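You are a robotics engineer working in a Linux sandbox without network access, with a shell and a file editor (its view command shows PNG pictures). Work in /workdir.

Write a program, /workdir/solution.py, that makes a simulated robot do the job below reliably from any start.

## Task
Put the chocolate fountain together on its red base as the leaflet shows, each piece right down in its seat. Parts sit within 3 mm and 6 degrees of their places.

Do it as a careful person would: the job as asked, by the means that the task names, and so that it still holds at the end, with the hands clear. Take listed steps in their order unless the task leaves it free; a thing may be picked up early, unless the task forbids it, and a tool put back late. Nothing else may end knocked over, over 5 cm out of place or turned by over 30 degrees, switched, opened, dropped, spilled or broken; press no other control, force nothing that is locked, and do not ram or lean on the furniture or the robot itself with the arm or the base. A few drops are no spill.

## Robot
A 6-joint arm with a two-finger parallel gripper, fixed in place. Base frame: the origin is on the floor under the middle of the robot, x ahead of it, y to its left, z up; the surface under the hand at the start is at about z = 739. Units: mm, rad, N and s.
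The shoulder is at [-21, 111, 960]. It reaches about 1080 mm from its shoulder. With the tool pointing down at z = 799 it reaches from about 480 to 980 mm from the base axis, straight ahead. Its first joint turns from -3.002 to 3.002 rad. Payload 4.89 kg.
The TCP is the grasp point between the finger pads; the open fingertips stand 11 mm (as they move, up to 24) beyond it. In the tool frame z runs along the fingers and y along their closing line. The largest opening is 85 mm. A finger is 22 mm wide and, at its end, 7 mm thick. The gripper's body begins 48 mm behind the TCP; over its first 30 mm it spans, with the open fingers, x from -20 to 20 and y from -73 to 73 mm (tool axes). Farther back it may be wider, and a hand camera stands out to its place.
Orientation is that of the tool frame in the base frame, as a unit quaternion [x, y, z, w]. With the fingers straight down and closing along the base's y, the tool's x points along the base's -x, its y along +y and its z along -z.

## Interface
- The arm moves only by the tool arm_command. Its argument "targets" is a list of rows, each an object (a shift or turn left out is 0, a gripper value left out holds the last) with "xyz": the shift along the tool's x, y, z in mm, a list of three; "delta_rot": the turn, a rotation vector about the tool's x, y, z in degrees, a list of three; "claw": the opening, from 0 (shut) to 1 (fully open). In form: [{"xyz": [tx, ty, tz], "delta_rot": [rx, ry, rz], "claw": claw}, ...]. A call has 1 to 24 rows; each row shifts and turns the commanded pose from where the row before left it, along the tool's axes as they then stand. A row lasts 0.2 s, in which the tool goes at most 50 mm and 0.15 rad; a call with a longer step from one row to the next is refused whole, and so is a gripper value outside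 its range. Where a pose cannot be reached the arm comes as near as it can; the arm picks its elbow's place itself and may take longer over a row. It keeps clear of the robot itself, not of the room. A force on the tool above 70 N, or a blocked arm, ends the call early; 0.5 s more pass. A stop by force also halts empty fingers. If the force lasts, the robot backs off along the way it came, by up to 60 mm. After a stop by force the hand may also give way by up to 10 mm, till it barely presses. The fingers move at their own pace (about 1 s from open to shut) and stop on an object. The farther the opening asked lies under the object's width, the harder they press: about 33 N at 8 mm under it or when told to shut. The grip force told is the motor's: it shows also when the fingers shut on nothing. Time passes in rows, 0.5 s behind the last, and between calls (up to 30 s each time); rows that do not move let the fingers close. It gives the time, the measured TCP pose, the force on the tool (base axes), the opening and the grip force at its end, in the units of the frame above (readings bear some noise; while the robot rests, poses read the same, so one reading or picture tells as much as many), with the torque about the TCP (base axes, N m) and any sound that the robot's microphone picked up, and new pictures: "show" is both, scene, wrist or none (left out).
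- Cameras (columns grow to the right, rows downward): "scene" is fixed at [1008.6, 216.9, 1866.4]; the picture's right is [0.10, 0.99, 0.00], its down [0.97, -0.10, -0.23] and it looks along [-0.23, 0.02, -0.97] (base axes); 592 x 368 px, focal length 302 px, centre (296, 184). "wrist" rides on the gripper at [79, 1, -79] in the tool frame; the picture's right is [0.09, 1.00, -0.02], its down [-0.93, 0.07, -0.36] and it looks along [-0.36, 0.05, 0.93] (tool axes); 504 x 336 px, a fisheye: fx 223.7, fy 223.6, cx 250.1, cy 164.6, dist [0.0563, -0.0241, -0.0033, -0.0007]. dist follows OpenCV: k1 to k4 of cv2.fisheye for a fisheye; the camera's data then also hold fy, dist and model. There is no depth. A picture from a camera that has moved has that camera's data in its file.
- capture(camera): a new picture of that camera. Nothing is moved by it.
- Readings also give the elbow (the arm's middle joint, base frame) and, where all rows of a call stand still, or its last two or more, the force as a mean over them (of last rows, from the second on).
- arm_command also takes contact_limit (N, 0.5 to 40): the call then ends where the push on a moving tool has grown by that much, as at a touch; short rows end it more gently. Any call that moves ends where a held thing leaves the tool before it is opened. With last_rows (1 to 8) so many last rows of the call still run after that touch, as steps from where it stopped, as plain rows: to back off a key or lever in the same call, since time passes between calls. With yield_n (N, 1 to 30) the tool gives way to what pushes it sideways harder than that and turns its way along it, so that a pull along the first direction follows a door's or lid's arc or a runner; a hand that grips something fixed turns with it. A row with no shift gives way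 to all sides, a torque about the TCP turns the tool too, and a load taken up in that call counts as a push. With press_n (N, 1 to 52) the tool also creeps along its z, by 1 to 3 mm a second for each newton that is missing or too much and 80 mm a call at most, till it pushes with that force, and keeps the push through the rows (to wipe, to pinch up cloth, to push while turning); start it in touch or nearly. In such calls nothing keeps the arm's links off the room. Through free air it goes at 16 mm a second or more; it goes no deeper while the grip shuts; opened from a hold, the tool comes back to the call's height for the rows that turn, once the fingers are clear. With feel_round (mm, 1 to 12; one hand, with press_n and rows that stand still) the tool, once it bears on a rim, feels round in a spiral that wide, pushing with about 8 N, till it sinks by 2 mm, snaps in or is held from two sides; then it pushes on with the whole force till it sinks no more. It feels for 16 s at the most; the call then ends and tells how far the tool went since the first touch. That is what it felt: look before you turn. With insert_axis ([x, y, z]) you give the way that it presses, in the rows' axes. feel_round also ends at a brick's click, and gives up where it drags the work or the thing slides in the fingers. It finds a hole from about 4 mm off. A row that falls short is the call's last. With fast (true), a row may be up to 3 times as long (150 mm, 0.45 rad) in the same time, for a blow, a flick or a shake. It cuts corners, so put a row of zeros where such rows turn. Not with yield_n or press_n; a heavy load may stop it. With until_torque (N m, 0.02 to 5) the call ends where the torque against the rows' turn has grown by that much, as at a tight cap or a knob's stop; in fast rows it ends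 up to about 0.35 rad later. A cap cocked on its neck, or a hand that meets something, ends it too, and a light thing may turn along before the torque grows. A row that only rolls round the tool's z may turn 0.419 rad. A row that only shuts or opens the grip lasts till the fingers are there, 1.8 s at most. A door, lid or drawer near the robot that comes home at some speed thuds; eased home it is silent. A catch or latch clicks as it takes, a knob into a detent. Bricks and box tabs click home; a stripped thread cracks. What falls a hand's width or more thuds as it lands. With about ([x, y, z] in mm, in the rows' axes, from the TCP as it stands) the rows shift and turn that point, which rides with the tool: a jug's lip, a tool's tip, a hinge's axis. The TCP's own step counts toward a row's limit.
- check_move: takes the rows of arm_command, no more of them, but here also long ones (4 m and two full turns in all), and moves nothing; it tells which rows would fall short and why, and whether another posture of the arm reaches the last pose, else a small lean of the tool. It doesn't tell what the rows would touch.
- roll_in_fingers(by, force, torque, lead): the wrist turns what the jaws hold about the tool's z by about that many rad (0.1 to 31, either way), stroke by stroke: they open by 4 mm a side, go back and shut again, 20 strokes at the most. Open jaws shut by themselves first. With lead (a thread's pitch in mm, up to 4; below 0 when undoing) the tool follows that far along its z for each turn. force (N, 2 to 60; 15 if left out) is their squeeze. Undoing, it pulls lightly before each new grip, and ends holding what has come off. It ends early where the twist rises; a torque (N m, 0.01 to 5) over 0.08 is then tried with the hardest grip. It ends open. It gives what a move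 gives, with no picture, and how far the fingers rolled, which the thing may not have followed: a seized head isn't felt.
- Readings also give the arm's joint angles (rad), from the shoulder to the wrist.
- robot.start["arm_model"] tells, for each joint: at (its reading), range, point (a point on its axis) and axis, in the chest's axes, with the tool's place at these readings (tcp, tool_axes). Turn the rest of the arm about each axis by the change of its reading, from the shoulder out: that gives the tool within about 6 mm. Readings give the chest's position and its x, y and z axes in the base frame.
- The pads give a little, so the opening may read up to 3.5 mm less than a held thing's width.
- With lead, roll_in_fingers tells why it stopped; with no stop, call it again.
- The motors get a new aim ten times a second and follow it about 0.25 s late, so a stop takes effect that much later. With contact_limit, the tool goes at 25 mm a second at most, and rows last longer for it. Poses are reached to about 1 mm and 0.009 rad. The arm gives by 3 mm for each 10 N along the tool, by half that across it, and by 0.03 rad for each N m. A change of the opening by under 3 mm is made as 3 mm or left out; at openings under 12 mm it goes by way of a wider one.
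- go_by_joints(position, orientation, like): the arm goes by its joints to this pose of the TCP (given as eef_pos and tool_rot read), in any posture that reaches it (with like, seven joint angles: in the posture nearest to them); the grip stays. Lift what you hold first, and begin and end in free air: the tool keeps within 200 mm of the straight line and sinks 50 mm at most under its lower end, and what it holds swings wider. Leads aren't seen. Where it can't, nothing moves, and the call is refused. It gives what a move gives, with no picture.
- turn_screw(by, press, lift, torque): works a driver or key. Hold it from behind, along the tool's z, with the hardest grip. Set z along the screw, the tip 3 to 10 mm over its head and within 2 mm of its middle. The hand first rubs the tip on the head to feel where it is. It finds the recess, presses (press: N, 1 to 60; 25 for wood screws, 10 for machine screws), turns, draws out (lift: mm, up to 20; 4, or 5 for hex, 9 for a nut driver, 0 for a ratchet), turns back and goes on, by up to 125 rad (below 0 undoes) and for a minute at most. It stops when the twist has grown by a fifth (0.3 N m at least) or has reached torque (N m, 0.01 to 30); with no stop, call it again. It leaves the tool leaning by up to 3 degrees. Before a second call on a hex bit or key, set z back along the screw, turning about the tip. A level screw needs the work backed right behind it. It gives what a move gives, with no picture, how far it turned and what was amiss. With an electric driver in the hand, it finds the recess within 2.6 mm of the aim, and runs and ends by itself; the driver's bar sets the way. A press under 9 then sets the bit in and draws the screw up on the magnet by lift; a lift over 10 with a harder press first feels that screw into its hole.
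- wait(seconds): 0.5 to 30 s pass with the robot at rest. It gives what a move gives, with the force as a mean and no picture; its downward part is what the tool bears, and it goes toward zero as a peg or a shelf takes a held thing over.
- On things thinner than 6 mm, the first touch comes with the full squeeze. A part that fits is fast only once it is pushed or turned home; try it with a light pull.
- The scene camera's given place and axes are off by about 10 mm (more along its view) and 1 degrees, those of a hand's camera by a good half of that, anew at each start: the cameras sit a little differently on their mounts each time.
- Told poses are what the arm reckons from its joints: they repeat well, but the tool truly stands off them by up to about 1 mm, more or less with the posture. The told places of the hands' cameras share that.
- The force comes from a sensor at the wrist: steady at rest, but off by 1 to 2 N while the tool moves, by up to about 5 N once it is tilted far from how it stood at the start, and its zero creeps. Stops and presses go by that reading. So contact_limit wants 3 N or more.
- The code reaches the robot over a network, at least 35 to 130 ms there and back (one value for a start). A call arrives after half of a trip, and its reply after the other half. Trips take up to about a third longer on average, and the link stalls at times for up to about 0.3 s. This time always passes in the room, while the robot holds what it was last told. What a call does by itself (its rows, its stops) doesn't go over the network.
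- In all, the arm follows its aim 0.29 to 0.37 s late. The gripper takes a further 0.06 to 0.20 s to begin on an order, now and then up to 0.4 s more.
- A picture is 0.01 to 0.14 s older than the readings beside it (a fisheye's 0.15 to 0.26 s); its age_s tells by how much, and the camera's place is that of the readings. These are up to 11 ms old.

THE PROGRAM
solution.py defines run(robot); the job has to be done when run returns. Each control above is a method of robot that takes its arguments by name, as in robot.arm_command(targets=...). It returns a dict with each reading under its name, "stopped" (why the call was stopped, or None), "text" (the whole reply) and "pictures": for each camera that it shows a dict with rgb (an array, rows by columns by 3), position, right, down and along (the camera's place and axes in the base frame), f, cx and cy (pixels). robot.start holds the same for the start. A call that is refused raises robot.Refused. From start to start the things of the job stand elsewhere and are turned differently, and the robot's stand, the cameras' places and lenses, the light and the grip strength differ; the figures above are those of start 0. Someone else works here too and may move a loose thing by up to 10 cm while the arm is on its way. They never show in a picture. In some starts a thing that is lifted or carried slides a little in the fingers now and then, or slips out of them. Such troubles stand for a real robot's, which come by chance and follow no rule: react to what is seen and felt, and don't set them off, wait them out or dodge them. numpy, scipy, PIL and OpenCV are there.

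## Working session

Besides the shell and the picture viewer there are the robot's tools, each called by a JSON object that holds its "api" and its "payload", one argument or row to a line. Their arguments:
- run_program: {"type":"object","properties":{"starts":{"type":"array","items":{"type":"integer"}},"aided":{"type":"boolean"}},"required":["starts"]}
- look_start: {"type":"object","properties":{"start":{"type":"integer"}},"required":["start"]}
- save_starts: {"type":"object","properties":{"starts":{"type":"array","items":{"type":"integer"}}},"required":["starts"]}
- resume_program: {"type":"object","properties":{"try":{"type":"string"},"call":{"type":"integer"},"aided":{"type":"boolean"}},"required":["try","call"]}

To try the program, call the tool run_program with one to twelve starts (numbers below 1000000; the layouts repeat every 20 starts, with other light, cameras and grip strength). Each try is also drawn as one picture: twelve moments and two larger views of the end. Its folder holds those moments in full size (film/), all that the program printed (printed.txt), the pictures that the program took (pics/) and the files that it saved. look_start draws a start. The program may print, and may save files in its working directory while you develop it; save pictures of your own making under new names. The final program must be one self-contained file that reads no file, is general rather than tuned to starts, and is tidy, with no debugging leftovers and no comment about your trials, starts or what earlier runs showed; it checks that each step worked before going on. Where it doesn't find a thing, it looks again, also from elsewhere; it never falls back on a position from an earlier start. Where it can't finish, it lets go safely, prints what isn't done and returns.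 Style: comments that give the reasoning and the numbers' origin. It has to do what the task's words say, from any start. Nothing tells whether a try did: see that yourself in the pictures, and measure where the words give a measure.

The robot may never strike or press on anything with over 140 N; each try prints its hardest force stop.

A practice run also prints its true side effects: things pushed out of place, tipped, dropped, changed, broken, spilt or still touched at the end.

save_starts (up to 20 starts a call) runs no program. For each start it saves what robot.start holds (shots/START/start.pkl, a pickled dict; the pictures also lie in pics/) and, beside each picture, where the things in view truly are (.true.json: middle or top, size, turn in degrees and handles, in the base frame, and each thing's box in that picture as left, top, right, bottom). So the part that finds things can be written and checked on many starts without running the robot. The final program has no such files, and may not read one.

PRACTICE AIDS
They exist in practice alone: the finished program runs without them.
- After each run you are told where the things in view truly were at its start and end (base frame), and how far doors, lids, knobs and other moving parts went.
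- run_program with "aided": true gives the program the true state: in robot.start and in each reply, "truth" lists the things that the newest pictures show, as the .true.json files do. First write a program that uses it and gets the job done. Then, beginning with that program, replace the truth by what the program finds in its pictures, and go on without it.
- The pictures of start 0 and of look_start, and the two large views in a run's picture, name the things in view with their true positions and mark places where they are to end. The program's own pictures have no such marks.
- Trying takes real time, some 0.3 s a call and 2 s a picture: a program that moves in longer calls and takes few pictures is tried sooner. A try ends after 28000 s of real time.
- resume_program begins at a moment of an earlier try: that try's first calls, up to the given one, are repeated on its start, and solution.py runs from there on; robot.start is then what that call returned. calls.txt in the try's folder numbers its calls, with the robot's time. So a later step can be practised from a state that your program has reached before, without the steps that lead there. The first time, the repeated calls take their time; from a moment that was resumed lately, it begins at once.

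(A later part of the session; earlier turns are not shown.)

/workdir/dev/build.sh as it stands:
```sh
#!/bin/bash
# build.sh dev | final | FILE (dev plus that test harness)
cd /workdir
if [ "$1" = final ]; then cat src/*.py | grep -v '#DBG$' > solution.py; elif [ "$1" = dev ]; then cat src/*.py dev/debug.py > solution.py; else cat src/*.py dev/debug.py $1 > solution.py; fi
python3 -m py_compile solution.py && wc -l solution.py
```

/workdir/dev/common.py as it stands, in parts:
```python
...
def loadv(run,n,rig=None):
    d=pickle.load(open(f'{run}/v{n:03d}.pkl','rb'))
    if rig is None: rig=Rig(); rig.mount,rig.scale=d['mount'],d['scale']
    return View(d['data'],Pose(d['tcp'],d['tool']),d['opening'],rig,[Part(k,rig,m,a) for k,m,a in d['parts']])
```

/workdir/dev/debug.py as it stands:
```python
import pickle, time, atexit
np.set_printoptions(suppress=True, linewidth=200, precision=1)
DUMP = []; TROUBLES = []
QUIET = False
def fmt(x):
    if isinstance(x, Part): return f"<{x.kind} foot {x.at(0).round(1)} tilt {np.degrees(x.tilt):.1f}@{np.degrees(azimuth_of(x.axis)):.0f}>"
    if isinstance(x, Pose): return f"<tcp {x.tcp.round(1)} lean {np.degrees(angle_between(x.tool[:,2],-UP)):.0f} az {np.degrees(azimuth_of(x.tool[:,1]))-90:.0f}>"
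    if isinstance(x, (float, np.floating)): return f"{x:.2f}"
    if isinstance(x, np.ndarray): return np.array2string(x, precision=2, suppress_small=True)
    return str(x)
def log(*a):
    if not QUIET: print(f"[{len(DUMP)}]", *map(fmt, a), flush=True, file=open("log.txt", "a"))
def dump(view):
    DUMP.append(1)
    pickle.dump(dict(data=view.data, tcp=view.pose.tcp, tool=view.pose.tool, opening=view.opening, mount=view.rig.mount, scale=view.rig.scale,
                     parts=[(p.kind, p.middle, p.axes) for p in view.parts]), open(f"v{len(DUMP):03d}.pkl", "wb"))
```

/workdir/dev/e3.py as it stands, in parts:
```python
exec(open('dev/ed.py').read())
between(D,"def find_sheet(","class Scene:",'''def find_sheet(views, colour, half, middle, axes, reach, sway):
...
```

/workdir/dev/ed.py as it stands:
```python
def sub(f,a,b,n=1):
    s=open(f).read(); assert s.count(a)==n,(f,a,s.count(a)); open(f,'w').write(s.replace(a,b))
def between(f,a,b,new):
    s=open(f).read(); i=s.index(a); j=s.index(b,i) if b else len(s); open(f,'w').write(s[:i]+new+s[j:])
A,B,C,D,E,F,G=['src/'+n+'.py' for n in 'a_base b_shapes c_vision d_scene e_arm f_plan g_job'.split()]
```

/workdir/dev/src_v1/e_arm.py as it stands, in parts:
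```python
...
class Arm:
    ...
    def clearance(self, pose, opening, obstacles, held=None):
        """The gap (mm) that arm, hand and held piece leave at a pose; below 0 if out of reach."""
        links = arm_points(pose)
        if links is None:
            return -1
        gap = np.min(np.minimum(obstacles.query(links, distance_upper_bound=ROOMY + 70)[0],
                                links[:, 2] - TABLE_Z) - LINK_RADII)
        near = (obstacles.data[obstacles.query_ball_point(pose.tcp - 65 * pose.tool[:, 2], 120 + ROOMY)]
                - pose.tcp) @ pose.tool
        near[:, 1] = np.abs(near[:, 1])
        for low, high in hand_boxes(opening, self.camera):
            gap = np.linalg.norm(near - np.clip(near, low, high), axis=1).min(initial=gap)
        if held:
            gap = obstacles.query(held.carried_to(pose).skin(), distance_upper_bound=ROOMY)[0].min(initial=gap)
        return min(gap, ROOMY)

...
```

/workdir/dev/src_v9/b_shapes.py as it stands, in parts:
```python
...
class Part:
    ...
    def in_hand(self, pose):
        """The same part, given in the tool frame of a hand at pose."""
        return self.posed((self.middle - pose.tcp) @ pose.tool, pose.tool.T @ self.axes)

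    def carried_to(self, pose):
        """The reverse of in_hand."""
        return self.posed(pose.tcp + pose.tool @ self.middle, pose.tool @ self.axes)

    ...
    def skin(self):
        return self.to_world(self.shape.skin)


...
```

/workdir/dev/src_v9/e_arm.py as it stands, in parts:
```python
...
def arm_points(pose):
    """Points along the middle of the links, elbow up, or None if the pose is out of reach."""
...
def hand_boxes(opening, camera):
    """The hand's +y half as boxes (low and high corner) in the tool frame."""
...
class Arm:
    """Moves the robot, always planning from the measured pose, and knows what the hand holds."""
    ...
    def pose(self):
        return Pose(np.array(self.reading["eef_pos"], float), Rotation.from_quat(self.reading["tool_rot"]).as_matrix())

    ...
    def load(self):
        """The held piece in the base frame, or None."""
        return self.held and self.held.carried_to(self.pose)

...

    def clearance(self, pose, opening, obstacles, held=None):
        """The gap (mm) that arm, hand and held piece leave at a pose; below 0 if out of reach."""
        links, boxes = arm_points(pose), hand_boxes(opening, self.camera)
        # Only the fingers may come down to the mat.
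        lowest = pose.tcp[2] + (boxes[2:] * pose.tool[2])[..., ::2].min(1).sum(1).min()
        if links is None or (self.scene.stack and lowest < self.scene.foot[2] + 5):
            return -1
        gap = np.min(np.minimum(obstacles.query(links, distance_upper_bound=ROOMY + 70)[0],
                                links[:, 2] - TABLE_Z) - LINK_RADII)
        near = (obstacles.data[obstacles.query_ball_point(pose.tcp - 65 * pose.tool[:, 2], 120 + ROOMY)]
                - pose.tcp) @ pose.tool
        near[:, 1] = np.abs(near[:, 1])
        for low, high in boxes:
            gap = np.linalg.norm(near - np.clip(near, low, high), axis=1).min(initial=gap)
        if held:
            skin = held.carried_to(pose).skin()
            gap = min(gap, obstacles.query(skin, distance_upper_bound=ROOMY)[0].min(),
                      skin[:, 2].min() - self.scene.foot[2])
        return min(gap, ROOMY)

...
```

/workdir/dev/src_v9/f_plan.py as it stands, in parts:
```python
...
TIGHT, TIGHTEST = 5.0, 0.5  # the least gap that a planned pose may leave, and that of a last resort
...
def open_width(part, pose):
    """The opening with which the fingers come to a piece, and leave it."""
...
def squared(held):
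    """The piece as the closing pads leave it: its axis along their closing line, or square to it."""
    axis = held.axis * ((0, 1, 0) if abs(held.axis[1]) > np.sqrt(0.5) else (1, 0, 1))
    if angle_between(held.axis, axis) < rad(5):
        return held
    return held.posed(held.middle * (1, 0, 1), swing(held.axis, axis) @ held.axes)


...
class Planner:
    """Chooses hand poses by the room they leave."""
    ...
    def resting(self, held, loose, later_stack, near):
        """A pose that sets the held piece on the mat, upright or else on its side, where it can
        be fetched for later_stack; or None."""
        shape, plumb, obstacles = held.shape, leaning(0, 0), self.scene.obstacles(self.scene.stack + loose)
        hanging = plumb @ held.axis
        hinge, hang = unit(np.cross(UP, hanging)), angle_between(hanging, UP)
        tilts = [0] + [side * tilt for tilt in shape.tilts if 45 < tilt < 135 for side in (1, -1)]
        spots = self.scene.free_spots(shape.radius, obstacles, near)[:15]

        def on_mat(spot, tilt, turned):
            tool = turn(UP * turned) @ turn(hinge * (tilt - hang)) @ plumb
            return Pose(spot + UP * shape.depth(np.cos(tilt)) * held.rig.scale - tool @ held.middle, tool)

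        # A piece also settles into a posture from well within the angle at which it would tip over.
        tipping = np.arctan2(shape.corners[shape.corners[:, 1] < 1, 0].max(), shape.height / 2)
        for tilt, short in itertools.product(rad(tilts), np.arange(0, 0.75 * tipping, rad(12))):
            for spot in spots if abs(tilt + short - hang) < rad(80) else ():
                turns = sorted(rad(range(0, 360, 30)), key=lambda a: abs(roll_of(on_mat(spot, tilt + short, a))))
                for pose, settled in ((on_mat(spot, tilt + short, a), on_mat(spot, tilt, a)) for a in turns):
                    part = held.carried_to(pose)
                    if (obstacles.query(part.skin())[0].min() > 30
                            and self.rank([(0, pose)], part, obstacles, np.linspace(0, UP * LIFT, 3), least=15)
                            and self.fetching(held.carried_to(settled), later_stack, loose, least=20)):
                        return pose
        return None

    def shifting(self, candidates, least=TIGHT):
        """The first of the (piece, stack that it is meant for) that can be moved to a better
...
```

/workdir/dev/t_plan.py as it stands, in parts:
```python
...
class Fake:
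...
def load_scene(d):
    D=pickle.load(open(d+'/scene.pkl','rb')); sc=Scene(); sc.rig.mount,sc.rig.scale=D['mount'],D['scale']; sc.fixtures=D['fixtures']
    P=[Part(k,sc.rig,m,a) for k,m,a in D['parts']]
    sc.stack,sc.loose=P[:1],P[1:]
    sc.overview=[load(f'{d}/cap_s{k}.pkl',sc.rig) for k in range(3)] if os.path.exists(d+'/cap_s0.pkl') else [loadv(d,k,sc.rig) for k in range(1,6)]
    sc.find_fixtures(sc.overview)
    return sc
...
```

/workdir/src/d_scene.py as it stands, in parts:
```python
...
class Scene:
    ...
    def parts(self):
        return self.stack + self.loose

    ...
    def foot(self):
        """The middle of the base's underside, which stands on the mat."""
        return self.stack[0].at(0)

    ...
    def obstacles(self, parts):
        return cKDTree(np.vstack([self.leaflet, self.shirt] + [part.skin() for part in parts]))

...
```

```bash
cd /workdir; grep -v -E "cand|stock" runs/036_start42032/log.txt | cut -c1-190 | head -32; grep -E "fountain|SEATED" runs/036_start42032/log.txt | tail -5
```

```text
[5]   fountain base 0.55 [8.83 2.91 0.  ] 0.31
[8]   fountain base 0.57 [-0.31  0.35  0.  ] 0.59
[9] pick <basin foot [638.4 428.1 828.8] tilt 7.6@-159> <tcp [629.2 425.9 861.8] lean 32 az 7> gap 19.20
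[10]   seen <basin foot [638.5 428.7 828.1] tilt 8.1@-158> 0.58
[11]   seen <basin foot [638.2 428.8 828.2] tilt 8.1@-159> 0.65
[12]   seen <basin foot [637.9 428.7 828.3] tilt 7.9@-159> 0.77
[13]   held 0.73 d [ 0.2  -0.22 -0.22] rot [-0.11  0.3   0.05] <basin foot [637.6 428.4 828.4] tilt 7.7@-158> w 40.90 F [-0.66, -0.17, 0.82]
[13]   stopped: row 7: the force on the tool changed by <tcp [640.2 430.2 858.9] lean 25 az 7> short [  0.67   0.26 -11.18] F [-1.6, -0.1, 0.7]
[13]  stage -5 nudge [0. 0. 0.] 6.00 arrived False off [-0.76 -0.48  6.16] push 0.40
[13]  firm -2.51
[14]   held 0.76 d [-0.16  0.25 -3.66] rot [-0.27  0.2   0.13] <basin foot [643.5 430.7 820.2] tilt 0.1@-56> w 40.90 F [-5.5, -2.77, 18.78]
[16]   released <basin foot [643.5 430.7 820.2] tilt 0.1@-56> -> 0.79 <basin foot [643.5 430.7 820.3] tilt 0.1@-126>
[16] SEATED? basin [-1.76 -0.25  0.87] [-1.77 -0.26  0.87] 0.05 t 212.00
[17] pick <auger foot [509.  333.7 759.1] tilt 0.0@154> <tcp [501.5 330.8 889.4] lean 42 az 22> gap 56.65
[18]   seen <auger foot [509.1 333.9 759.4] tilt 0.2@125> 0.73
[19]   seen <auger foot [509.2 334.  759. ] tilt 0.2@147> 0.61
[20]   seen <auger foot [509.2 334.1 759.1] tilt 0.1@171> 0.56
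[21]   held 0.57 d [ 0.    0.1  -0.09] rot [-0.02  0.01  0.01] <auger foot [509.1 334.2 759.1] tilt 0.1@177> w 18.90 F [-0.43, 0.22, 0.74]
[22]   held 0.59 d [ 0.11  0.25 -0.11] rot [-0.02  0.05  0.02] <auger foot [509.2 334.3 829.8] tilt 0.1@-177> w 18.90 F [-0.15, 0.07, 0.22]
[23]   held 0.57 d [-0.02 -0.12 -0.07] rot [ 0.03  0.   -0.02] <auger foot [643.5 429.9 930.4] tilt 0.2@151> w 18.90 F [-0.26, -0.08, 0.29]
[23]   fountain basin 0.61 [ 0.48 -0.15  0.  ] 0.60
[23]  stage 50.08 nudge [0. 0. 0.] 25 arrived True off [ 0.94 -0.64 50.57] push 0.10
[24]   held 0.61 d [-0.02  0.23 -0.08] rot [ 0.01 -0.   -0.01] <auger foot [644.3 430.2 880.4] tilt 0.2@151> w 18.90 F [-0.12, 0.01, 0.63]
[24]  stage 35.08 nudge [0. 0. 0.] 25 arrived True off [-0.13  1.26 35.37] push 0.00
[25]   held 0.60 d [ 0.   -0.06 -0.07] rot [-0.08  0.    0.07] <auger foot [643.5 431.9 865.4] tilt 0.4@-92> w 18.90 F [-0.36, 0.31, 0.41]
[25]  stage 37 nudge [0. 0. 0.] 25 arrived True off [-0.36 -0.2  36.83] push -0.20
[26]   held 0.62 d [ 0.2   0.08 -0.17] rot [-0.02  0.1   0.02] <auger foot [643.2 430.5 866.9] tilt 0.5@31> w 18.90 F [-0.66, -0.13, 0.29]
[26]  stage 20 nudge [0. 0. 0.] 25 arrived True off [-0.69 -0.22 19.89] push 0.30
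[27]   held 0.62 d [-0.3  -0.08  0.04] rot [ 0.03 -0.1  -0.03] <auger foot [643.1 430.6 850.2] tilt 0.2@167> w 18.90 F [-0.41, 0.16, 0.61]
[27]   stopped: row 22: the force on the tool changed b <tcp [637.9 426.6 958.6] lean 42 az 34> short [-0.62 -0.33 -4.05] F [-0.7, -0.4, 1.3]
[27]  stage -5 nudge [0. 0. 0.] 6.20 arrived False off [ 1.04  0.01 -0.94] push 1.00
[28]   held 0.56 d [ 0.22  0.2  -0.15] rot [-0.06  0.08  0.05] <auger foot [644.1 430.8 829. ] tilt 0.1@122> w 18.90 F [-0.62, -0.2, 1.06]
[16] SEATED? basin [-1.76 -0.25  0.87] [-1.77 -0.26  0.87] 0.05 t 212.00
[23]   fountain basin 0.61 [ 0.48 -0.15  0.  ] 0.60
[30] SEATED? auger [ 0.77  0.2  -1.37] [ 0.77  0.22 -1.37] 0.01 t 276.70
[37]   fountain basin 0.46 [ 0.72 -0.06  0.  ] 0.45
[44] SEATED? column piece [-0.71 -0.51 -0.57] [-0.27 -0.23 -0.58] 1.39 t 344.40
```

```bash
cd /workdir && cp -r src dev/src_v10 && dev/build.sh dev && awk 'length>120 && !/#DBG$/' src/*.py; cat dev/sum.sh
```

```text
1660 solution.py
#!/bin/bash
# short digest of runs
for d in "$@"; do echo "== $d"; python3 - $d <<'P'
import sys,re
L=open(sys.argv[1]+'/log.txt').read().splitlines(); out=[]; cur=''
num=lambda s:[float(x) for x in re.findall(r'-?\d+\.?\d*',s)]
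for l in L:
    n=l[1:l.index(']')]; t=l[l.index(']')+1:].strip()
    if t.startswith('pick'): cur=f"[{n}] {t[6:9]} gap{num(t)[-1]:.0f} lean{num(t)[-3]:.0f}"; push=0
    elif t.startswith('stage'):
        v=num(t)
        if v[-1]>4 and 'True' in t and not push: cur+=f' drag{v[-1]:.0f}'; push=1
        if 'False' in t: cur+=f' ({v[-4]:.1f},{v[-3]:.1f})@{v[-2]:.1f}'
    elif t.startswith('firm'): cur+=' '+t
    elif t.startswith('held'):
        v=num(t)
        if v[0]<0.5 or max(map(abs,v[1:4]))>1.8 or max(map(abs,v[4:7]))>2.5: cur+=f' [{n} held {v[0]} d{v[1]:.1f},{v[2]:.1f},{v[3]:.1f} r{v[5]:.0f}]'
    elif t.startswith('SEATED'): v=num(t); print(cur,f'=> {v[3]:.1f},{v[4]:.1f},{v[5]:.1f} tilt {v[6]:.1f}'); cur=''
    elif t.startswith('TROUBLE') or t.startswith('put down'): print(cur,f'[{n}]',t[:90]); cur=''
    elif t.startswith('track') and num(t)[-2]<0.35: print(f'[{n}]',t[:90])
print(cur)
P
done
```

{"api": "run_program", "payload": {
  "starts": [47104,48130,49154,50169,51193,52207,53236,54259]
}}

```text
start 47104: the program ran to its end; ended at 811 s after 519 calls; force stops 0; side effects: none; picture: runs/037_start47104/film.png
truly, at the start (base frame, mm): fountain motor base middle [670.0, -126.0, 792.0], turned 148.0 degrees; fountain basin middle [541.0, -418.0, 771.0], turned 125.0 degrees; fountain auger middle [531.0, -103.0, 834.0], turned 135.0 degrees; column piece middle [667.0, -279.0, 772.0], turned -99.0 degrees; large fountain tier middle [629.0, 105.0, 770.0], turned -19.0 degrees; column piece middle [869.0, 282.0, 759.0], turned 162.0 degrees; medium fountain tier middle [843.0, 48.0, 766.0], turned 153.0 degrees; column piece middle [746.0, -360.0, 761.0], turned 171.0 degrees; small fountain tier middle [522.0, -254.0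, 770.0], turned 35.0 degrees; fountain crown middle [697.0, -579.0, 756.0], turned -61.0 degrees; chocolate fountain leaflet middle [453.0, 242.0, 873.0], turned 76.0 degrees; teal parts board middle [635.0, -144.0, 753.0], turned 76.0 degrees
truly, at the end (base frame, mm): fountain motor base middle [670.0, -126.0, 792.0], turned 148.0 degrees; fountain basin middle [670.0, -126.0, 827.0], turned 165.0 degrees; large fountain tier middle [670.0, -126.0, 867.0], turned 65.0 degrees; medium fountain tier middle [670.0, -126.0, 918.0], turned 166.0 degrees; column piece middle [670.0, -126.0, 947.0], turned 161.0 degrees; small fountain tier middle [670.0, -126.0, 969.0], turned -83.0 degrees; fountain crown middle [670.0, -127.0, 992.0], turned -14.0 degrees; teal parts board middle [635.0, -144.0, 753.0], turned 76.0 degrees; chocolate fountain leaflet middle [453.0, 242.0, 873.0], turned 76.0 degrees; teal t-shirt middle [324.0, -285.0, 774.0], its own corners (two of the hem, then the upper outer ends) [[301.0, -269.0, 774.0], [312.0, -318.0, 742.0], [363.0, -232.0, 742.0], [347.0, -406.0, 742.0]], the middle of its top edge [367.0, -318.0, 742.0], 18% lying open
Trouble: the column piece does not lie as it was seen before.
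The fountain is put together; each piece was felt and seen to sit in its seat.

start 48130: the program ran to its end; ended at 712 s after 453 calls; force stops 0; side effects: none; picture: runs/037_start48130/film.png
truly, at the start (base frame, mm): fountain motor base middle [683.0, 160.0, 800.0], turned -62.0 degrees; fountain basin middle [674.0, -166.0, 778.0], turned -131.0 degrees; fountain auger middle [556.0, 145.0, 843.0], turned -77.0 degrees; column piece middle [795.0, 23.0, 780.0], turned -106.0 degrees; large fountain tier middle [556.0, 437.0, 777.0], turned -153.0 degrees; column piece middle [643.0, 533.0, 780.0], turned -89.0 degrees; medium fountain tier middle [730.0, 386.0, 777.0], turned 69.0 degrees; column piece middle [870.0, -25.0, 769.0], turned -11.0 degrees; small fountain tier middle [668.0, -25.0, 777.0], turned -96.0 degrees; fountain crown middle [863.0, -136.0, 763.0], turned 48.0 degrees; teal t-shirt middle [415.0, -101.0, 781.0], its own corners (two of the hem, then the upper outer ends) [[387.0, -94.0, 781.0], [414.0, -136.0, 749.0], [432.0, -38.0, 749.0], [477.0, -207.0, 749.0]], the middle of its top edge [466.0, -117.0, 749.0], 18% lying open; teal parts board middle [665.0, 137.0, 761.0], turned 97.0 degrees
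truly, at the end (base frame, mm): fountain motor base middle [683.0, 160.0, 800.0], turned -62.0 degrees; fountain basin middle [683.0, 160.0, 835.0], turned -68.0 degrees; large fountain tier middle [683.0, 160.0, 876.0], turned 118.0 degrees; medium fountain tier middle [683.0, 160.0, 928.0], turned 83.0 degrees; column piece middle [683.0, 160.0, 958.0], turned 2.0 degrees; small fountain tier middle [683.0, 160.0, 980.0], turned -124.0 degrees; fountain crown middle [683.0, 160.0, 1004.0], turned 87.0 degrees; teal parts board middle [665.0, 137.0, 761.0], turned 97.0 degrees; chocolate fountain leaflet middle [359.0, 473.0, 880.0], turned 98.0 degrees; teal t-shirt middle [415.0, -101.0, 781.0], its own corners (two of the hem, then the upper outer ends) [[387.0, -94.0, 781.0], [414.0, -136.0, 749.0], [432.0, -38.0, 749.0], [477.0, -207.0, 749.0]], the middle of its top edge [466.0, -117.0, 749.0], 18% lying open
The fountain is put together; each piece was felt and seen to sit in its seat.

start 49154: the program ran to its end; ended at 762 s after 494 calls; force stops 0; side effects: none; picture: runs/037_start49154/film.png
truly, at the start (base frame, mm): fountain motor base middle [650.0, -34.0, 795.0], turned 79.0 degrees; fountain basin middle [551.0, -326.0, 773.0], turned -103.0 degrees; fountain auger middle [531.0, -6.0, 837.0], turned 120.0 degrees; column piece middle [676.0, -177.0, 775.0], turned -157.0 degrees; large fountain tier middle [613.0, 287.0, 772.0], turned -122.0 degrees; column piece middle [726.0, 348.0, 775.0], turned 148.0 degrees; medium fountain tier middle [847.0, 111.0, 761.0], turned -10.0 degrees; column piece middle [710.0, -337.0, 775.0], turned -108.0 degrees; small fountain tier middle [516.0, -173.0, 772.0], turned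 -73.0 degrees; fountain crown middle [737.0, -433.0, 758.0], turned -123.0 degrees; chocolate fountain leaflet middle [408.0, 249.0, 876.0], turned 81.0 degrees; teal parts board middle [633.0, -32.0, 756.0], turned 82.0 degrees
truly, at the end (base frame, mm): fountain motor base middle [650.0, -34.0, 795.0], turned 79.0 degrees; fountain basin middle [649.0, -34.0, 830.0], turned 23.0 degrees; large fountain tier middle [650.0, -34.0, 870.0], turned 148.0 degrees; medium fountain tier middle [650.0, -34.0, 922.0], turned 40.0 degrees; column piece middle [650.0, -34.0, 951.0], turned -108.0 degrees; small fountain tier middle [650.0, -34.0, 973.0], turned 169.0 degrees; fountain crown middle [651.0, -34.0, 997.0], turned -78.0 degrees; teal parts board middle [633.0, -32.0, 756.0], turned 82.0 degrees; chocolate fountain leaflet middle [408.0, 249.0, 876.0], turned 81.0 degrees; teal t-shirt middle [347.0, -221.0, 776.0], its own corners (two of the hem, then the upper outer ends) [[322.0, -207.0, 777.0], [338.0, -254.0, 744.0], [379.0, -163.0, 744.0], [382.0, -338.0, 744.0]], the middle of its top edge [393.0, -248.0, 745.0], 18% lying open
Trouble: the column piece slipped out of the fingers.
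The fountain is put together; each piece was felt and seen to sit in its seat.

start 50169: the program ran to its end; ended at 679 s after 454 calls; force stops 0; side effects: none; picture: runs/037_start50169/film.png
truly, at the start (base frame, mm): fountain motor base middle [659.0, 294.0, 799.0], turned 83.0 degrees; fountain basin middle [671.0, -99.0, 777.0], turned 138.0 degrees; fountain auger middle [518.0, 248.0, 843.0], turned 97.0 degrees; column piece middle [692.0, 135.0, 779.0], turned 9.0 degrees; large fountain tier middle [464.0, 577.0, 776.0], turned 123.0 degrees; column piece middle [644.0, 644.0, 779.0], turned -26.0 degrees; medium fountain tier middle [742.0, 512.0, 771.0], turned 179.0 degrees; column piece middle [831.0, 51.0, 767.0], turned -27.0 degrees; small fountain tier middle [591.0, 39.0, 776.0], turned -19.0 degrees; fountain crown middle [849.0, -41.0, 762.0], turned -151.0 degrees; teal parts board middle [622.0, 255.0, 759.0], turned 104.0 degrees; teal t-shirt middle [408.0, 5.0, 779.0], its own corners (two of the hem, then the upper outer ends) [[379.0, 10.0, 780.0], [411.0, -29.0, 747.0], [418.0, 71.0, 747.0], [481.0, -92.0, 747.0]], the middle of its top edge [460.0, -5.0, 748.0], 18% lying open; chocolate fountain leaflet middle [268.0, 559.0, 879.0], turned 101.0 degrees
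truly, at the end (base frame, mm): fountain motor base middle [659.0, 294.0, 799.0], turned 83.0 degrees; fountain basin middle [659.0, 294.0, 835.0], turned -153.0 degrees; large fountain tier middle [659.0, 294.0, 877.0], turned 47.0 degrees; medium fountain tier middle [659.0, 293.0, 929.0], turned -134.0 degrees; column piece middle [659.0, 293.0, 959.0], turned 23.0 degrees; small fountain tier middle [659.0, 293.0, 982.0], turned -89.0 degrees; fountain crown middle [659.0, 294.0, 1006.0], turned -109.0 degrees; teal parts board middle [622.0, 255.0, 759.0], turned 104.0 degrees; teal t-shirt middle [408.0, 5.0, 779.0], its own corners (two of the hem, then the upper outer ends) [[379.0, 10.0, 780.0], [411.0, -29.0, 747.0], [418.0, 71.0, 747.0], [481.0, -92.0, 747.0]], the middle of its top edge [460.0, -5.0, 748.0], 18% lying open; chocolate fountain leaflet middle [268.0, 559.0, 879.0], turned 101.0 degrees
The fountain is put together; each piece was felt and seen to sit in its seat.

start 51193: the program ran to its end; ended at 1115 s after 638 calls; force stops 0; side effects: cf column2 on the floor; picture: runs/037_start51193/film.png
truly, at the start (base frame, mm): fountain motor base middle [736.0, -35.0, 794.0], turned 83.0 degrees; fountain basin middle [613.0, -319.0, 772.0], turned -40.0 degrees; fountain auger middle [579.0, 25.0, 836.0], turned 50.0 degrees; column piece middle [695.0, -201.0, 774.0], turned 118.0 degrees; large fountain tier middle [697.0, 353.0, 771.0], turned -63.0 degrees; column piece middle [850.0, 304.0, 774.0], turned 117.0 degrees; medium fountain tier middle [779.0, 155.0, 771.0], turned -1.0 degrees; column piece middle [803.0, -229.0, 763.0], turned 115.0 degrees; small fountain tier middle [576.0, -149.0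, 771.0], turned -127.0 degrees; fountain crown middle [799.0, -317.0, 757.0], turned 135.0 degrees; chocolate fountain leaflet middle [457.0, 319.0, 875.0], turned 81.0 degrees
truly, at the end (base frame, mm): fountain motor base middle [736.0, -35.0, 794.0], turned 83.0 degrees; fountain basin middle [736.0, -35.0, 828.0], turned 3.0 degrees; fountain auger middle [735.0, -35.0, 901.0], turned 30.0 degrees; large fountain tier middle [736.0, -35.0, 869.0], turned -139.0 degrees; medium fountain tier middle [735.0, -34.0, 920.0], turned 43.0 degrees; small fountain tier middle [576.0, -149.0, 771.0], turned -127.0 degrees; fountain crown middle [799.0, -317.0, 757.0], turned 135.0 degrees; teal parts board middle [677.0, -13.0, 755.0], turned 80.0 degrees
Trouble: the column piece slipped out of the fingers.
Trouble: the column piece is not to be seen.
Trouble: the hand cannot get at the column piece.
Trouble: the hand cannot get at the column piece.
Trouble: the hand cannot get at the column piece.
Not done: putting on the column piece, putting on the small tier, putting on the crown, the last check.

start 52207: the program ran to its end; ended at 768 s after 504 calls; force stops 0; side effects: none; picture: runs/037_start52207/film.png
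truly, at the start (base frame, mm): fountain motor base middle [743.0, 106.0, 798.0], turned 104.0 degrees; fountain basin middle [621.0, -266.0, 776.0], turned -151.0 degrees; fountain auger middle [551.0, 64.0, 842.0], turned 90.0 degrees; column piece middle [776.0, -113.0, 778.0], turned -40.0 degrees; large fountain tier middle [568.0, 343.0, 775.0], turned 76.0 degrees; column piece middle [843.0, 414.0, 766.0], turned 160.0 degrees; medium fountain tier middle [828.0, 291.0, 770.0], turned -141.0 degrees; column piece middle [806.0, -257.0, 767.0], turned 3.0 degrees; small fountain tier middle [574.0, -83.0, 775.0], turned 150.0 degrees; fountain crown middle [864.0, -178.0, 760.0], turned -118.0 degrees; teal t-shirt middle [392.0, -146.0, 777.0], its own corners (two of the hem, then the upper outer ends) [[365.0, -136.0, 778.0], [387.0, -181.0, 746.0], [416.0, -85.0, 745.0], [441.0, -258.0, 745.0]], the middle of its top edge [440.0, -168.0, 746.0], 18% lying open; teal parts board middle [653.0, 63.0, 758.0], turned 90.0 degrees
truly, at the end (base frame, mm): fountain motor base middle [743.0, 106.0, 798.0], turned 104.0 degrees; fountain basin middle [743.0, 106.0, 834.0], turned -98.0 degrees; large fountain tier middle [743.0, 106.0, 877.0], turned 153.0 degrees; medium fountain tier middle [743.0, 106.0, 930.0], turned -123.0 degrees; column piece middle [743.0, 106.0, 960.0], turned 45.0 degrees; small fountain tier middle [743.0, 106.0, 983.0], turned -109.0 degrees; fountain crown middle [743.0, 106.0, 1007.0], turned -83.0 degrees; teal parts board middle [653.0, 63.0, 758.0], turned 90.0 degrees; chocolate fountain leaflet middle [386.0, 409.0, 877.0], turned 89.0 degrees
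Trouble: the large tier slipped out of the fingers.
The fountain is put together; each piece was felt and seen to sit in its seat.

start 53236: the program ran to its end; ended at 771 s after 507 calls; force stops 0; side effects: none; picture: runs/037_start53236/film.png
truly, at the start (base frame, mm): fountain motor base middle [713.0, 115.0, 793.0], turned 179.0 degrees; fountain basin middle [609.0, -348.0, 772.0], turned -164.0 degrees; fountain auger middle [536.0, 30.0, 835.0], turned -166.0 degrees; column piece middle [708.0, -117.0, 774.0], turned -19.0 degrees; large fountain tier middle [610.0, 423.0, 771.0], turned 156.0 degrees; column piece middle [785.0, 477.0, 762.0], turned -20.0 degrees; medium fountain tier middle [846.0, 307.0, 760.0], turned -85.0 degrees; column piece middle [759.0, -157.0, 774.0], turned 144.0 degrees; small fountain tier middle [587.0, -189.0, 771.0], turned 156.0 degrees; fountain crown middle [794.0, -346.0, 757.0], turned 165.0 degrees; chocolate fountain leaflet middle [392.0, 370.0, 875.0], turned 90.0 degrees
truly, at the end (base frame, mm): fountain motor base middle [712.0, 115.0, 793.0], turned 179.0 degrees; fountain basin middle [713.0, 115.0, 828.0], turned -108.0 degrees; large fountain tier middle [713.0, 115.0, 868.0], turned 170.0 degrees; medium fountain tier middle [713.0, 115.0, 919.0], turned -37.0 degrees; column piece middle [712.0, 115.0, 948.0], turned -149.0 degrees; small fountain tier middle [712.0, 115.0, 970.0], turned -99.0 degrees; fountain crown middle [712.0, 115.0, 993.0], turned -149.0 degrees; teal parts board middle [649.0, 29.0, 755.0], turned 88.0 degrees; chocolate fountain leaflet middle [392.0, 370.0, 875.0], turned 90.0 degrees
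Trouble: the large tier slipped out of the fingers.
The fountain is put together; each piece was felt and seen to sit in its seat.

start 54259: the program ran to its end; ended at 682 s after 444 calls; force stops 0; side effects: none; picture: runs/037_start54259/film.png
truly, at the start (base frame, mm): fountain motor base middle [735.0, 129.0, 790.0], turned 107.0 degrees; fountain basin middle [638.0, -167.0, 769.0], turned 41.0 degrees; fountain auger middle [570.0, 102.0, 832.0], turned 159.0 degrees; column piece middle [740.0, -72.0, 771.0], turned 89.0 degrees; large fountain tier middle [581.0, 334.0, 768.0], turned -95.0 degrees; column piece middle [803.0, 577.0, 759.0], turned 169.0 degrees; medium fountain tier middle [782.0, 303.0, 768.0], turned 68.0 degrees; column piece middle [872.0, -143.0, 759.0], turned -157.0 degrees; small fountain tier middle [582.0, -28.0, 768.0], turned 116.0 degrees; fountain crown middle [872.0, -13.0, 754.0], turned 67.0 degrees; teal t-shirt middle [417.0, -85.0, 772.0], its own corners (two of the hem, then the upper outer ends) [[390.0, -75.0, 773.0], [414.0, -119.0, 740.0], [439.0, -22.0, 740.0], [472.0, -194.0, 740.0]], the middle of its top edge [467.0, -104.0, 741.0], 18% lying open; teal parts board middle [677.0, 115.0, 752.0], turned 91.0 degrees
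truly, at the end (base frame, mm): fountain motor base middle [734.0, 129.0, 790.0], turned 107.0 degrees; fountain basin middle [735.0, 130.0, 824.0], turned 37.0 degrees; large fountain tier middle [734.0, 129.0, 864.0], turned -148.0 degrees; medium fountain tier middle [733.0, 129.0, 915.0], turned 115.0 degrees; column piece middle [733.0, 129.0, 944.0], turned -124.0 degrees; small fountain tier middle [734.0, 129.0, 966.0], turned -141.0 degrees; fountain crown middle [733.0, 129.0, 989.0], turned 48.0 degrees; teal parts board middle [677.0, 115.0, 752.0], turned 91.0 degrees; teal t-shirt middle [417.0, -85.0, 772.0], its own corners (two of the hem, then the upper outer ends) [[390.0, -75.0, 773.0], [414.0, -119.0, 740.0], [439.0, -22.0, 740.0], [472.0, -194.0, 740.0]], the middle of its top edge [467.0, -104.0, 741.0], 18% lying open; chocolate fountain leaflet middle [380.0, 472.0, 872.0], turned 92.0 degrees
The fountain is put together; each piece was felt and seen to sit in its seat.
```

```bash
cd /workdir; grep -n -B9 -A22 "SLIP" runs/037_start51193/log.txt | grep -v -E "cand.* 0\.[0-3][0-9] " | cut -c1-200 | head -50; echo; grep -h "SLIP" runs/0{2[0-8],3[0-7]}*/log.txt | wc -l
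```

```text
151-[88]  stage -5 nudge [0. 0. 0.] 6.10 arrived False off [-0.8   0.32  0.44] push 1.40
152-[89]   held 0.66 d [-0.12  0.04 -0.06] rot [-0.07 -0.02  0.06] <medium tier foot [734.9 -34.2 902.7] tilt 0.5@-176> w 35.30 F [1.31, -0.04, -0.14]
153-[91]   released <medium tier foot [734.9 -34.2 902.7] tilt 0.5@-176> -> 0.69 <medium tier foot [734.9 -34.1 902.7] tilt 0.8@162>
154-[91] SEATED? medium tier [-0.78  0.46  0.51] [-1.    0.53  0.51] 0.76 t 485.70
155-[92] pick <column piece foot [ 802.8 -228.5  742.5] tilt 4.2@-34> <tcp [ 797.1 -229.8  780.8] lean 38 az -2> gap 22.48
156-[93]   seen <column piece foot [ 803.1 -228.6  743.1] tilt 0.6@-7> 0.90
157-[94]   seen <column piece foot [ 803.3 -228.6  743. ] tilt 0.1@-152> 0.90
158-[95]   seen <column piece foot [ 803.3 -228.6  743. ] tilt 0.1@-109> 0.72
159-[96]   held 0.69 d [ 0.04 -0.02  0.04] rot [-0.01  0.03  0.01] <column piece foot [ 803.3 -228.6  743.1] tilt 0.1@-88> w 36.50 F [1.03, -0.54, -0.44]
160:[96]   SLIP at <tcp [ 795.5 -228.5  850.5] lean 42 az -2> 17.50 stopped in row 10: the held thing left the tool; the commanded pose is now the measured one
161-[96] TROUBLE the column piece slipped out of the fingers
162-[101]   fountain basin 0.87 [ 0.98 -0.46 -0.  ] 0.86
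163-[104]   fountain basin 0.84 [ 0.66 -0.32 -0.  ] 0.84
164-[104] cand <column piece foot [ 798.3 -308.7  781.4] tilt 176.0@-4> 0.50 0
165-[104] cand <column piece foot [ 953.  -136.3  760.9] tilt 90.5@-91> 0.70 0
168-[104]   stock <crown foot [ 799.3 -315.6  742.9] tilt 2.8@-78>
169-[104]   stock <small tier foot [ 577.2 -148.6  753. ] tilt 0.4@123>
170-[104]   stock <column piece foot [ 953.  -136.3  760.9] tilt 90.5@-91>
171-[105] pick <column piece foot [ 953.  -136.3  760.9] tilt 90.5@-91> <tcp [ 948.9 -158.3  777.5] lean 20 az 14> gap 30.44
172-[106]   seen <column piece foot [ 952.9 -136.   760.5] tilt 89.9@-91> 0.81
173-[107]   seen <column piece foot [ 952.9 -135.9  760.4] tilt 89.7@-91> 0.79
174-[108]   seen <column piece foot [ 952.8 -135.9  760.7] tilt 89.9@-90> 0.72
175-[109]   held 0.68 d [-0.13 -0.31  0.35] rot [-0.07 -0.    0.03] <column piece foot [ 948.1 -137.7  761. ] tilt 89.3@-75> w 40.80 F [0.22, -0.19, 2.82]
176-[110]   held 0.76 d [ 0.35 -0.24  0.59] rot [ 0.11 -0.   -0.14] <column piece foot [ 948.2 -137.7  829.3] tilt 89.1@-75> w 40.80 F [0.51, -0.25, -0.42]
177-[110] put down <tcp [ 674.6 -271.8  779.6] lean 78 az -180> <column piece foot [ 676.4 -258.9  756.6] tilt 12.0@90>
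178-[111]   held 0.77 d [0.45 0.01 0.56] rot [ 0.17 -0.   -0.15] <column piece foot [ 677.5 -258.7  826.7] tilt 11.9@92> w 40.80 F [-2.0, -1.7, -1.1]
179-[111]   stopped: row 12: the force on the tool changed b <tcp [ 674.4 -270.8  803.2] lean 78 az -180> short [ 0.18 -0.95 -8.6 ] F [-4.9, 2.0, 3.7]
180-[113]   released <column piece foot [ 676.7 -257.4  780.1] tilt 12.0@91> -> 0.10 <column piece foot [ 674.7 -259.1  779.5] tilt 11.5@99>
181-[114]    there? <column piece foot [ 676.7 -257.4  780.1] tilt 12.0@91> 0.01 1 [-2.79 -2.03 -0.1 ]
182-[119]   fountain basin 0.84 [ 0.58 -0.51  0.  ] 0.84

132
```

View /workdir/runs/037_start51193/film.png

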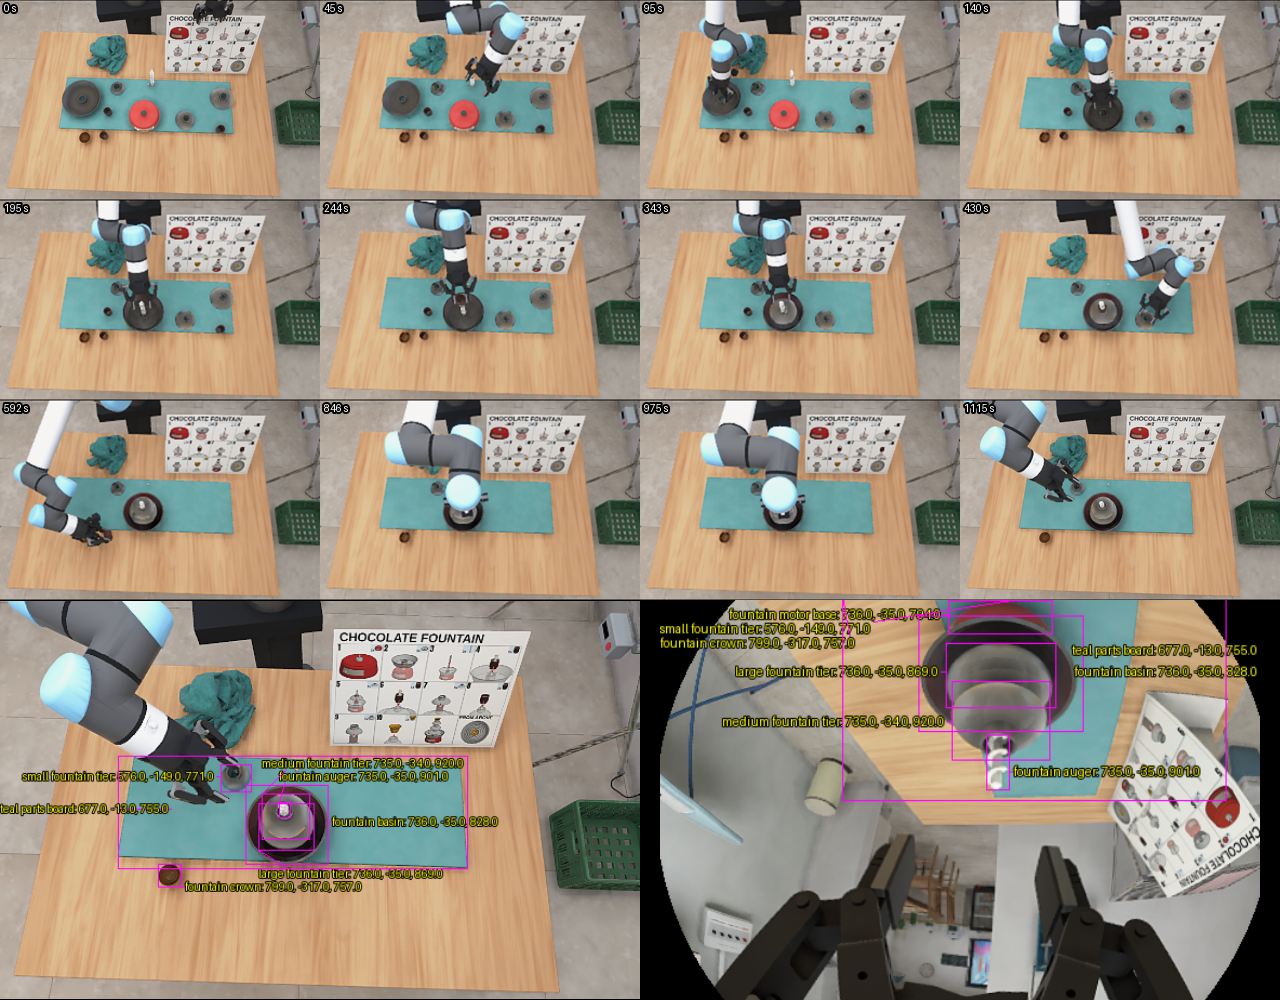

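```bash
cd /workdir && cat > /tmp/e8.py <<'EOF'
exec(open('dev/ed.py').read())
sub(E,'''    def clearance(self, pose, opening, obstacles, held=None):
''','''    def heights(self, pose, opening):
        """How far each of the hand's boxes stays over the mat."""
        rises = hand_boxes(opening, self.camera) * pose.tool[2]
        return pose.tcp[2] + np.minimum(rises, rises * (1, -1, 1)).min(1).sum(1) - self.scene.foot[2]

    def clearance(self, pose, opening, obstacles, held=None):
''')
sub(E,'''        links, boxes = arm_points(pose), hand_boxes(opening, self.camera)
        # Only the fingers may come down to the mat.
        lowest = pose.tcp[2] + (boxes[2:] * pose.tool[2])[..., ::2].min(1).sum(1).min()
        if links is None or (self.scene.stack and lowest < self.scene.foot[2] + 5):
''','''        links = arm_points(pose)
        # Only the fingers may come down to the mat.
        if links is None or (self.scene.stack and self.heights(pose, opening)[2:].min() < 5):
''')
sub(E,'''        for low, high in boxes:
''','''        for low, high in hand_boxes(opening, self.camera):
''')
sub(F,'''                    if (obstacles.query(part.skin())[0].min() > 30
''','''                    # A pad that came down ahead of the piece would leave it to fall.
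                    if (self.arm.heights(pose, open_width(part, pose))[0] > -4
                            and obstacles.query(part.skin())[0].min() > 30
''')
EOF
python3 /tmp/e8.py; grep -h "put down" runs/0{2,3}*/log.txt | sed -E 's/.*lean ([0-9]+) az.*<(.*) foot.*tilt ([0-9]+).*/\2 lean \1 tilt \3/' | sort | uniq -c | sort -k2 | awk '{printf "%s; ", $0}' | tr -s ' '; ls dev/*.py
```

```text
 1 auger lean 11 tilt 0; 1 auger lean 13 tilt 90; 4 auger lean 40 tilt 0; 4 auger lean 41 tilt 0; 5 auger lean 42 tilt 0; 1 auger lean 42 tilt 93; 1 auger lean 44 tilt 90; 4 auger lean 76 tilt 0; 7 column piece lean 0 tilt 90; 1 column piece lean 1 tilt 90; 1 column piece lean 15 tilt 90; 1 column piece lean 20 tilt 0; 1 column piece lean 26 tilt 90; 1 column piece lean 29 tilt 90; 4 column piece lean 30 tilt 90; 1 column piece lean 35 tilt 0; 1 column piece lean 36 tilt 0; 3 column piece lean 36 tilt 90; 1 column piece lean 37 tilt 0; 1 column piece lean 37 tilt 90; 1 column piece lean 38 tilt 90; 6 column piece lean 42 tilt 0; 1 column piece lean 52 tilt 90; 1 column piece lean 65 tilt 24; 1 column piece lean 66 tilt 24; 1 column piece lean 68 tilt 24; 1 column piece lean 75 tilt 12; 1 column piece lean 78 tilt 12; 1 crown lean 40 tilt 79; 2 crown lean 41 tilt 79; 1 medium tier lean 44 tilt 12; 1 medium tier lean 49 tilt 0; 2 medium tier lean 50 tilt 0; 2 medium tier lean 56 tilt 0; 2 small tier lean 2 tilt 118; 1 small tier lean 42 tilt 0; dev/cal0.py
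dev/colours.py
dev/common.py
dev/crop.py
dev/crops.py
dev/debug.py
dev/e1.py
dev/e2.py
dev/e3.py
dev/e4.py
dev/e5.py
dev/e6.py
dev/ed.py
dev/final_v1.py
dev/final_v2.py
dev/fitshape.py
dev/helix.py
dev/inject.py
dev/leafwatch.py
dev/lib0.py
dev/masks.py
dev/mont.py
dev/ov.py
dev/pics.py
dev/prof.py
dev/resume42032.py
dev/shapes0.py
dev/slide.py
dev/slips.py
dev/t1.py
dev/t2.py
dev/t3.py
dev/t_17.py
dev/t_17b.py
dev/t_17c.py
dev/t_71.py
dev/t_8166.py
dev/t_8166b.py
dev/t_axis.py
dev/t_cal.py
dev/t_det.py
dev/t_edge.py
dev/t_far.py
dev/t_ff.py
dev/t_find.py
dev/t_flip.py
dev/t_held.py
dev/t_hover.py
dev/t_l2.py
dev/t_leaf.py
dev/t_leaf2.py
dev/t_leafmove.py
dev/t_mask.py
dev/t_parts.py
dev/t_pitch.py
dev/t_pitch2.py
dev/t_pitch3.py
dev/t_pitch4.py
dev/t_plan.py
dev/t_rand.py
dev/t_route2.py
dev/t_search.py
dev/t_sheet.py
dev/t_slab.py
dev/t_state.py
dev/t_streak.py
dev/t_tint.py
dev/t_turn.py
dev/t_wb.py
dev/t_z.py
dev/t_z2.py
dev/tight.py
```

```bash
cd /workdir && cat dev/t_rand.py | head -50; cat dev/slips.py | head -30
```

```text
# random fallen poses: can the planner recover?  t_rand.py SEED where(open|wedged|basin) RUNDIR...
import sys; args=sys.argv[1:]; sys.argv=['']
exec(open('dev/t_plan.py').read())
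rng=np.random.default_rng(int(args[0])); res=collections.defaultdict(collections.Counter); where=args[1]; T=[]
for d in args[2:]:
  for step,tilt in ((2,90),(3,0),(3,90),(5,90),(5,180),(6,131),(8,0),(8,118),(9,0),(9,67),(9,180)):
    if where=='basin' and step in (2,6,8): continue
    if where=='open' and tilt==0: continue
    sc=load_scene(d); arm=Arm(Fake(pickle.load(open(d+'/start.pkl','rb'))),sc); pl=Planner(arm,sc)
    while len(sc.stack)<step: sc.loose.remove(pl.choices(sc.stack,sc.loose)[0]); sc.stack.append(seat_on(sc.stack))
    p0=pl.choices(sc.stack,sc.loose)[0]; sc.loose.remove(p0); base=list(sc.loose); ob=sc.obstacles(sc.parts); fo=sc.obstacles(sc.stack)
    for k in range(4):
        for _ in range(5000):
            ax=turn(heading(rng.uniform(0,7))*rad(tilt+.3)); m=p0.middle+(sc.foot-p0.middle)*rng.uniform(0,.6)+rng.normal(0,40,3)
            if where!='open': m=sc.foot+heading(azimuth_of(p0.middle-sc.foot)+rng.normal(0,.7))*(rng.uniform(85,125) if where=='wedged' else rng.uniform(40,65))
            m[2]=(sc.stack[1].at(8)[2] if where=='basin' else sc.foot[2])+p0.shape.depth(ax[2,2])*sc.rig.scale
            p=p0.posed(m,ax)
            if ob.query(p.skin())[0].min()>3 and (where=='basin' or level_length(m-sc.foot)>80): break
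        else: continue
        sc.loose=base+[p]; t0=time.time()
        if pl.fetching(p,sc.stack,sc.loose): r='direct'
        else:
            sh=pl.shifting([(p,sc.stack)])
            if sh: h=squared(p.in_hand(sh[2])); q=pl.resting(h,base,sc.stack,sh[2].tcp); r=('end' if abs(h.axis[1])>.7 else 'shift')+'%.0f'%np.degrees(h.carried_to(q).tilt)
            else: r='NOREST' if pl.rank(makeshift_grips(p),p,ob,pl.way_up(p),3) else 'NOGRIP'
        res[p.kind,step,tilt][r]+=1; T.append(time.time()-t0)
for k,v in res.items(): print(where,k,dict(v))
print('time',np.mean(T),max(T))
import sys,re,numpy as np
n=0
for d in sys.argv[1:]:
    L=open(d+'/log.txt').read().splitlines(); base=np.array(re.search(r'base foot \[(.*?)\]','\n'.join(L))[1].split(),float)
    inj=False; k=0
    for i,l in enumerate(L):
        if '] pick' in l: m=re.search(r'<(.*?) foot \[(.*?)\] tilt (.*?)@',l); kind,p0=m[1],np.array(m[2].split(),float); inj=False; k+=1
        if 'INJECT' in l: inj=True
        if 'SLIP' in l and not inj:
            t=np.array(re.search(r'tcp \[(.*?)\]',l)[1].split(),float)
            nxt=next((x for x in L[i:] if '] pick <'+kind in x),'')
            print(d[5:],kind[:6],'up %.0f moved %.0f from axis %.0f'%(t[2]-base[2]-38,np.linalg.norm((t-p0)[:2]),np.linalg.norm((t-base)[:2])),'->',re.sub(r'.*?foot (.*?)>.*',r'\1',nxt))
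    n+=k
print(n,'picks')
```

```bash
cd /workdir; grep -n "heights" src/*.py | cut -c1-140; python3 - <<'EOF'
s=open('dev/t_rand.py').read()
s=s.replace("sh=pl.shifting([(p,sc.stack)])","sh=pl.shifting([(p,sc.stack)],TIGHTEST)")
s=s.replace("+'%.0f'%np.degrees(h.carried_to(q).tilt)","+'%.0f'%np.degrees(h.carried_to(q).tilt)+('r%.0f'%(10*round(np.degrees(np.arcsin(abs(q.tool[2,1])))/10)) if abs(q.tool[2,1])>0.1 else '')")
open('dev/t_rand.py','w').write(s)
EOF
(timeout 550 python3 dev/t_rand.py 1 open runs/037_start51193 runs/037_start48130 runs/037_start47104 > /tmp/r1.txt 2>&1 &) ; timeout 550 python3 dev/t_rand.py 2 wedged runs/037_start51193 runs/037_start52207 > /tmp/r2.txt 2>&1; sleep 20; cat /tmp/r1.txt /tmp/r2.txt
```

```text
src/a_base.py:27:TABLE_Z = 739.0  # as the task gives it; only a first guess, the cameras find the true heights
src/e_arm.py:90:    heights = [0, *np.arange(min(start.tcp[2], goal.tcp[2]) + 35, 1250, 35)]
src/e_arm.py:92:    for detour, height in itertools.product(([], [Pose(middle, leaning(azimuth_of(middle), 0))]), heights):
src/e_arm.py:122:    def heights(self, pose, opening):
src/e_arm.py:131:        if links is None or (self.scene.stack and self.heights(pose, opening)[2:].min() < 5):
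src/f_plan.py:196:                    if (self.arm.heights(pose, open_width(part, pose))[0] > -4
open ('auger', 2, 90) {'direct': 6, 'shift0': 3, 'shift90': 3}
open ('column piece', 3, 90) {'direct': 5, 'shift90': 2, 'shift24': 3, 'end90': 2}
open ('column piece', 5, 90) {'direct': 6, 'shift90': 3, 'end90': 2, 'shift24': 1}
open ('column piece', 5, 180) {'shift90': 7, 'shift102': 4, 'shift114': 1}
open ('medium tier', 6, 131) {'end36r50': 4, 'shift24': 4, 'shift48': 4}
open ('small tier', 8, 118) {'shift118': 3, 'direct': 4, 'end36r50': 3, 'shift48': 1, 'shift24': 1}
open ('crown', 9, 67) {'direct': 11, 'shift24': 1}
open ('crown', 9, 180) {'shift79': 12}
time 0.6491760487357775 3.579279899597168
wedged ('auger', 2, 90) {'shift90': 4, 'shift0': 3, 'NOGRIP': 1}
wedged ('column piece', 3, 0) {'direct': 7, 'shift0': 1}
wedged ('column piece', 3, 90) {'end90': 3, 'shift90': 3, 'shift0': 1, 'NOGRIP': 1}
wedged ('column piece', 5, 90) {'end90': 4, 'direct': 3, 'shift90': 1}
wedged ('column piece', 5, 180) {'shift90': 8}
wedged ('medium tier', 6, 131) {'NOGRIP': 1, 'shift48': 1, 'end36r50': 4, 'NOREST': 2}
wedged ('small tier', 8, 0) {'direct': 8}
wedged ('small tier', 8, 118) {'shift118': 3, 'end36r50': 3, 'shift24': 1, 'direct': 1}
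wedged ('crown', 9, 0) {'direct': 8}
wedged ('crown', 9, 67) {'shift0': 2, 'end67r20': 2, 'direct': 4}
wedged ('crown', 9, 180) {'shift91': 3, 'shift79': 5}
time 1.355033514174548 15.699840068817139
```

```bash
cd /workdir && cat > /tmp/a8.py <<'EOF'
import sys; sys.argv=['']
exec(open('dev/t_plan.py').read())
QUIET=True
d='runs/037_start51193'
sc=load_scene(d); arm=Arm(Fake(pickle.load(open(d+'/start.pkl','rb'))),sc); pl=Planner(arm,sc)
P=loadv(d,105,sc.rig).parts; sc.stack,sc.loose=P[:7],P[7:]
p=[q for q in sc.loose if q.kind=='column piece'][0]
_,_,g=pl.shifting([(p,sc.stack)],TIGHTEST); sc.loose.remove(p); h=squared(p.in_hand(g)); q=pl.resting(h,sc.loose,sc.stack,g.tcp)
print(fmt(p),fmt(g),fmt(q),q.tool[2,1],fmt(h.carried_to(q)),arm.heights(q,53))
v=loadv(d,110,sc.rig); h=v.parts[-1].in_hand(v.pose); q=pl.resting(h,sc.loose,sc.stack,g.tcp); print(fmt(q),q.tool[2,1],fmt(h.carried_to(q)),arm.heights(q,53))
EOF
python3 /tmp/a8.py
```

```text
<column piece foot [ 953.  -136.3  760.9] tilt 90.5@-91> <tcp [ 948.9 -158.3  777.5] lean 20 az 14> <tcp [678.3 185.4 789.2] lean 0 az 0> 0.0 <column piece foot [676.4 205.7 772. ] tilt 90.0@-90> [ 14.65  52.65  69.65  83.17 113.17 112.17 112.86 124.86]
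<tcp [677.9 185.7 788.8] lean 0 az 0> -0.0012299639347761013 <column piece foot [676.4 205.7 772. ] tilt 90.0@-90> [ 14.26  52.24  69.22  82.78 112.77 111.81 112.5  124.5 ]
```

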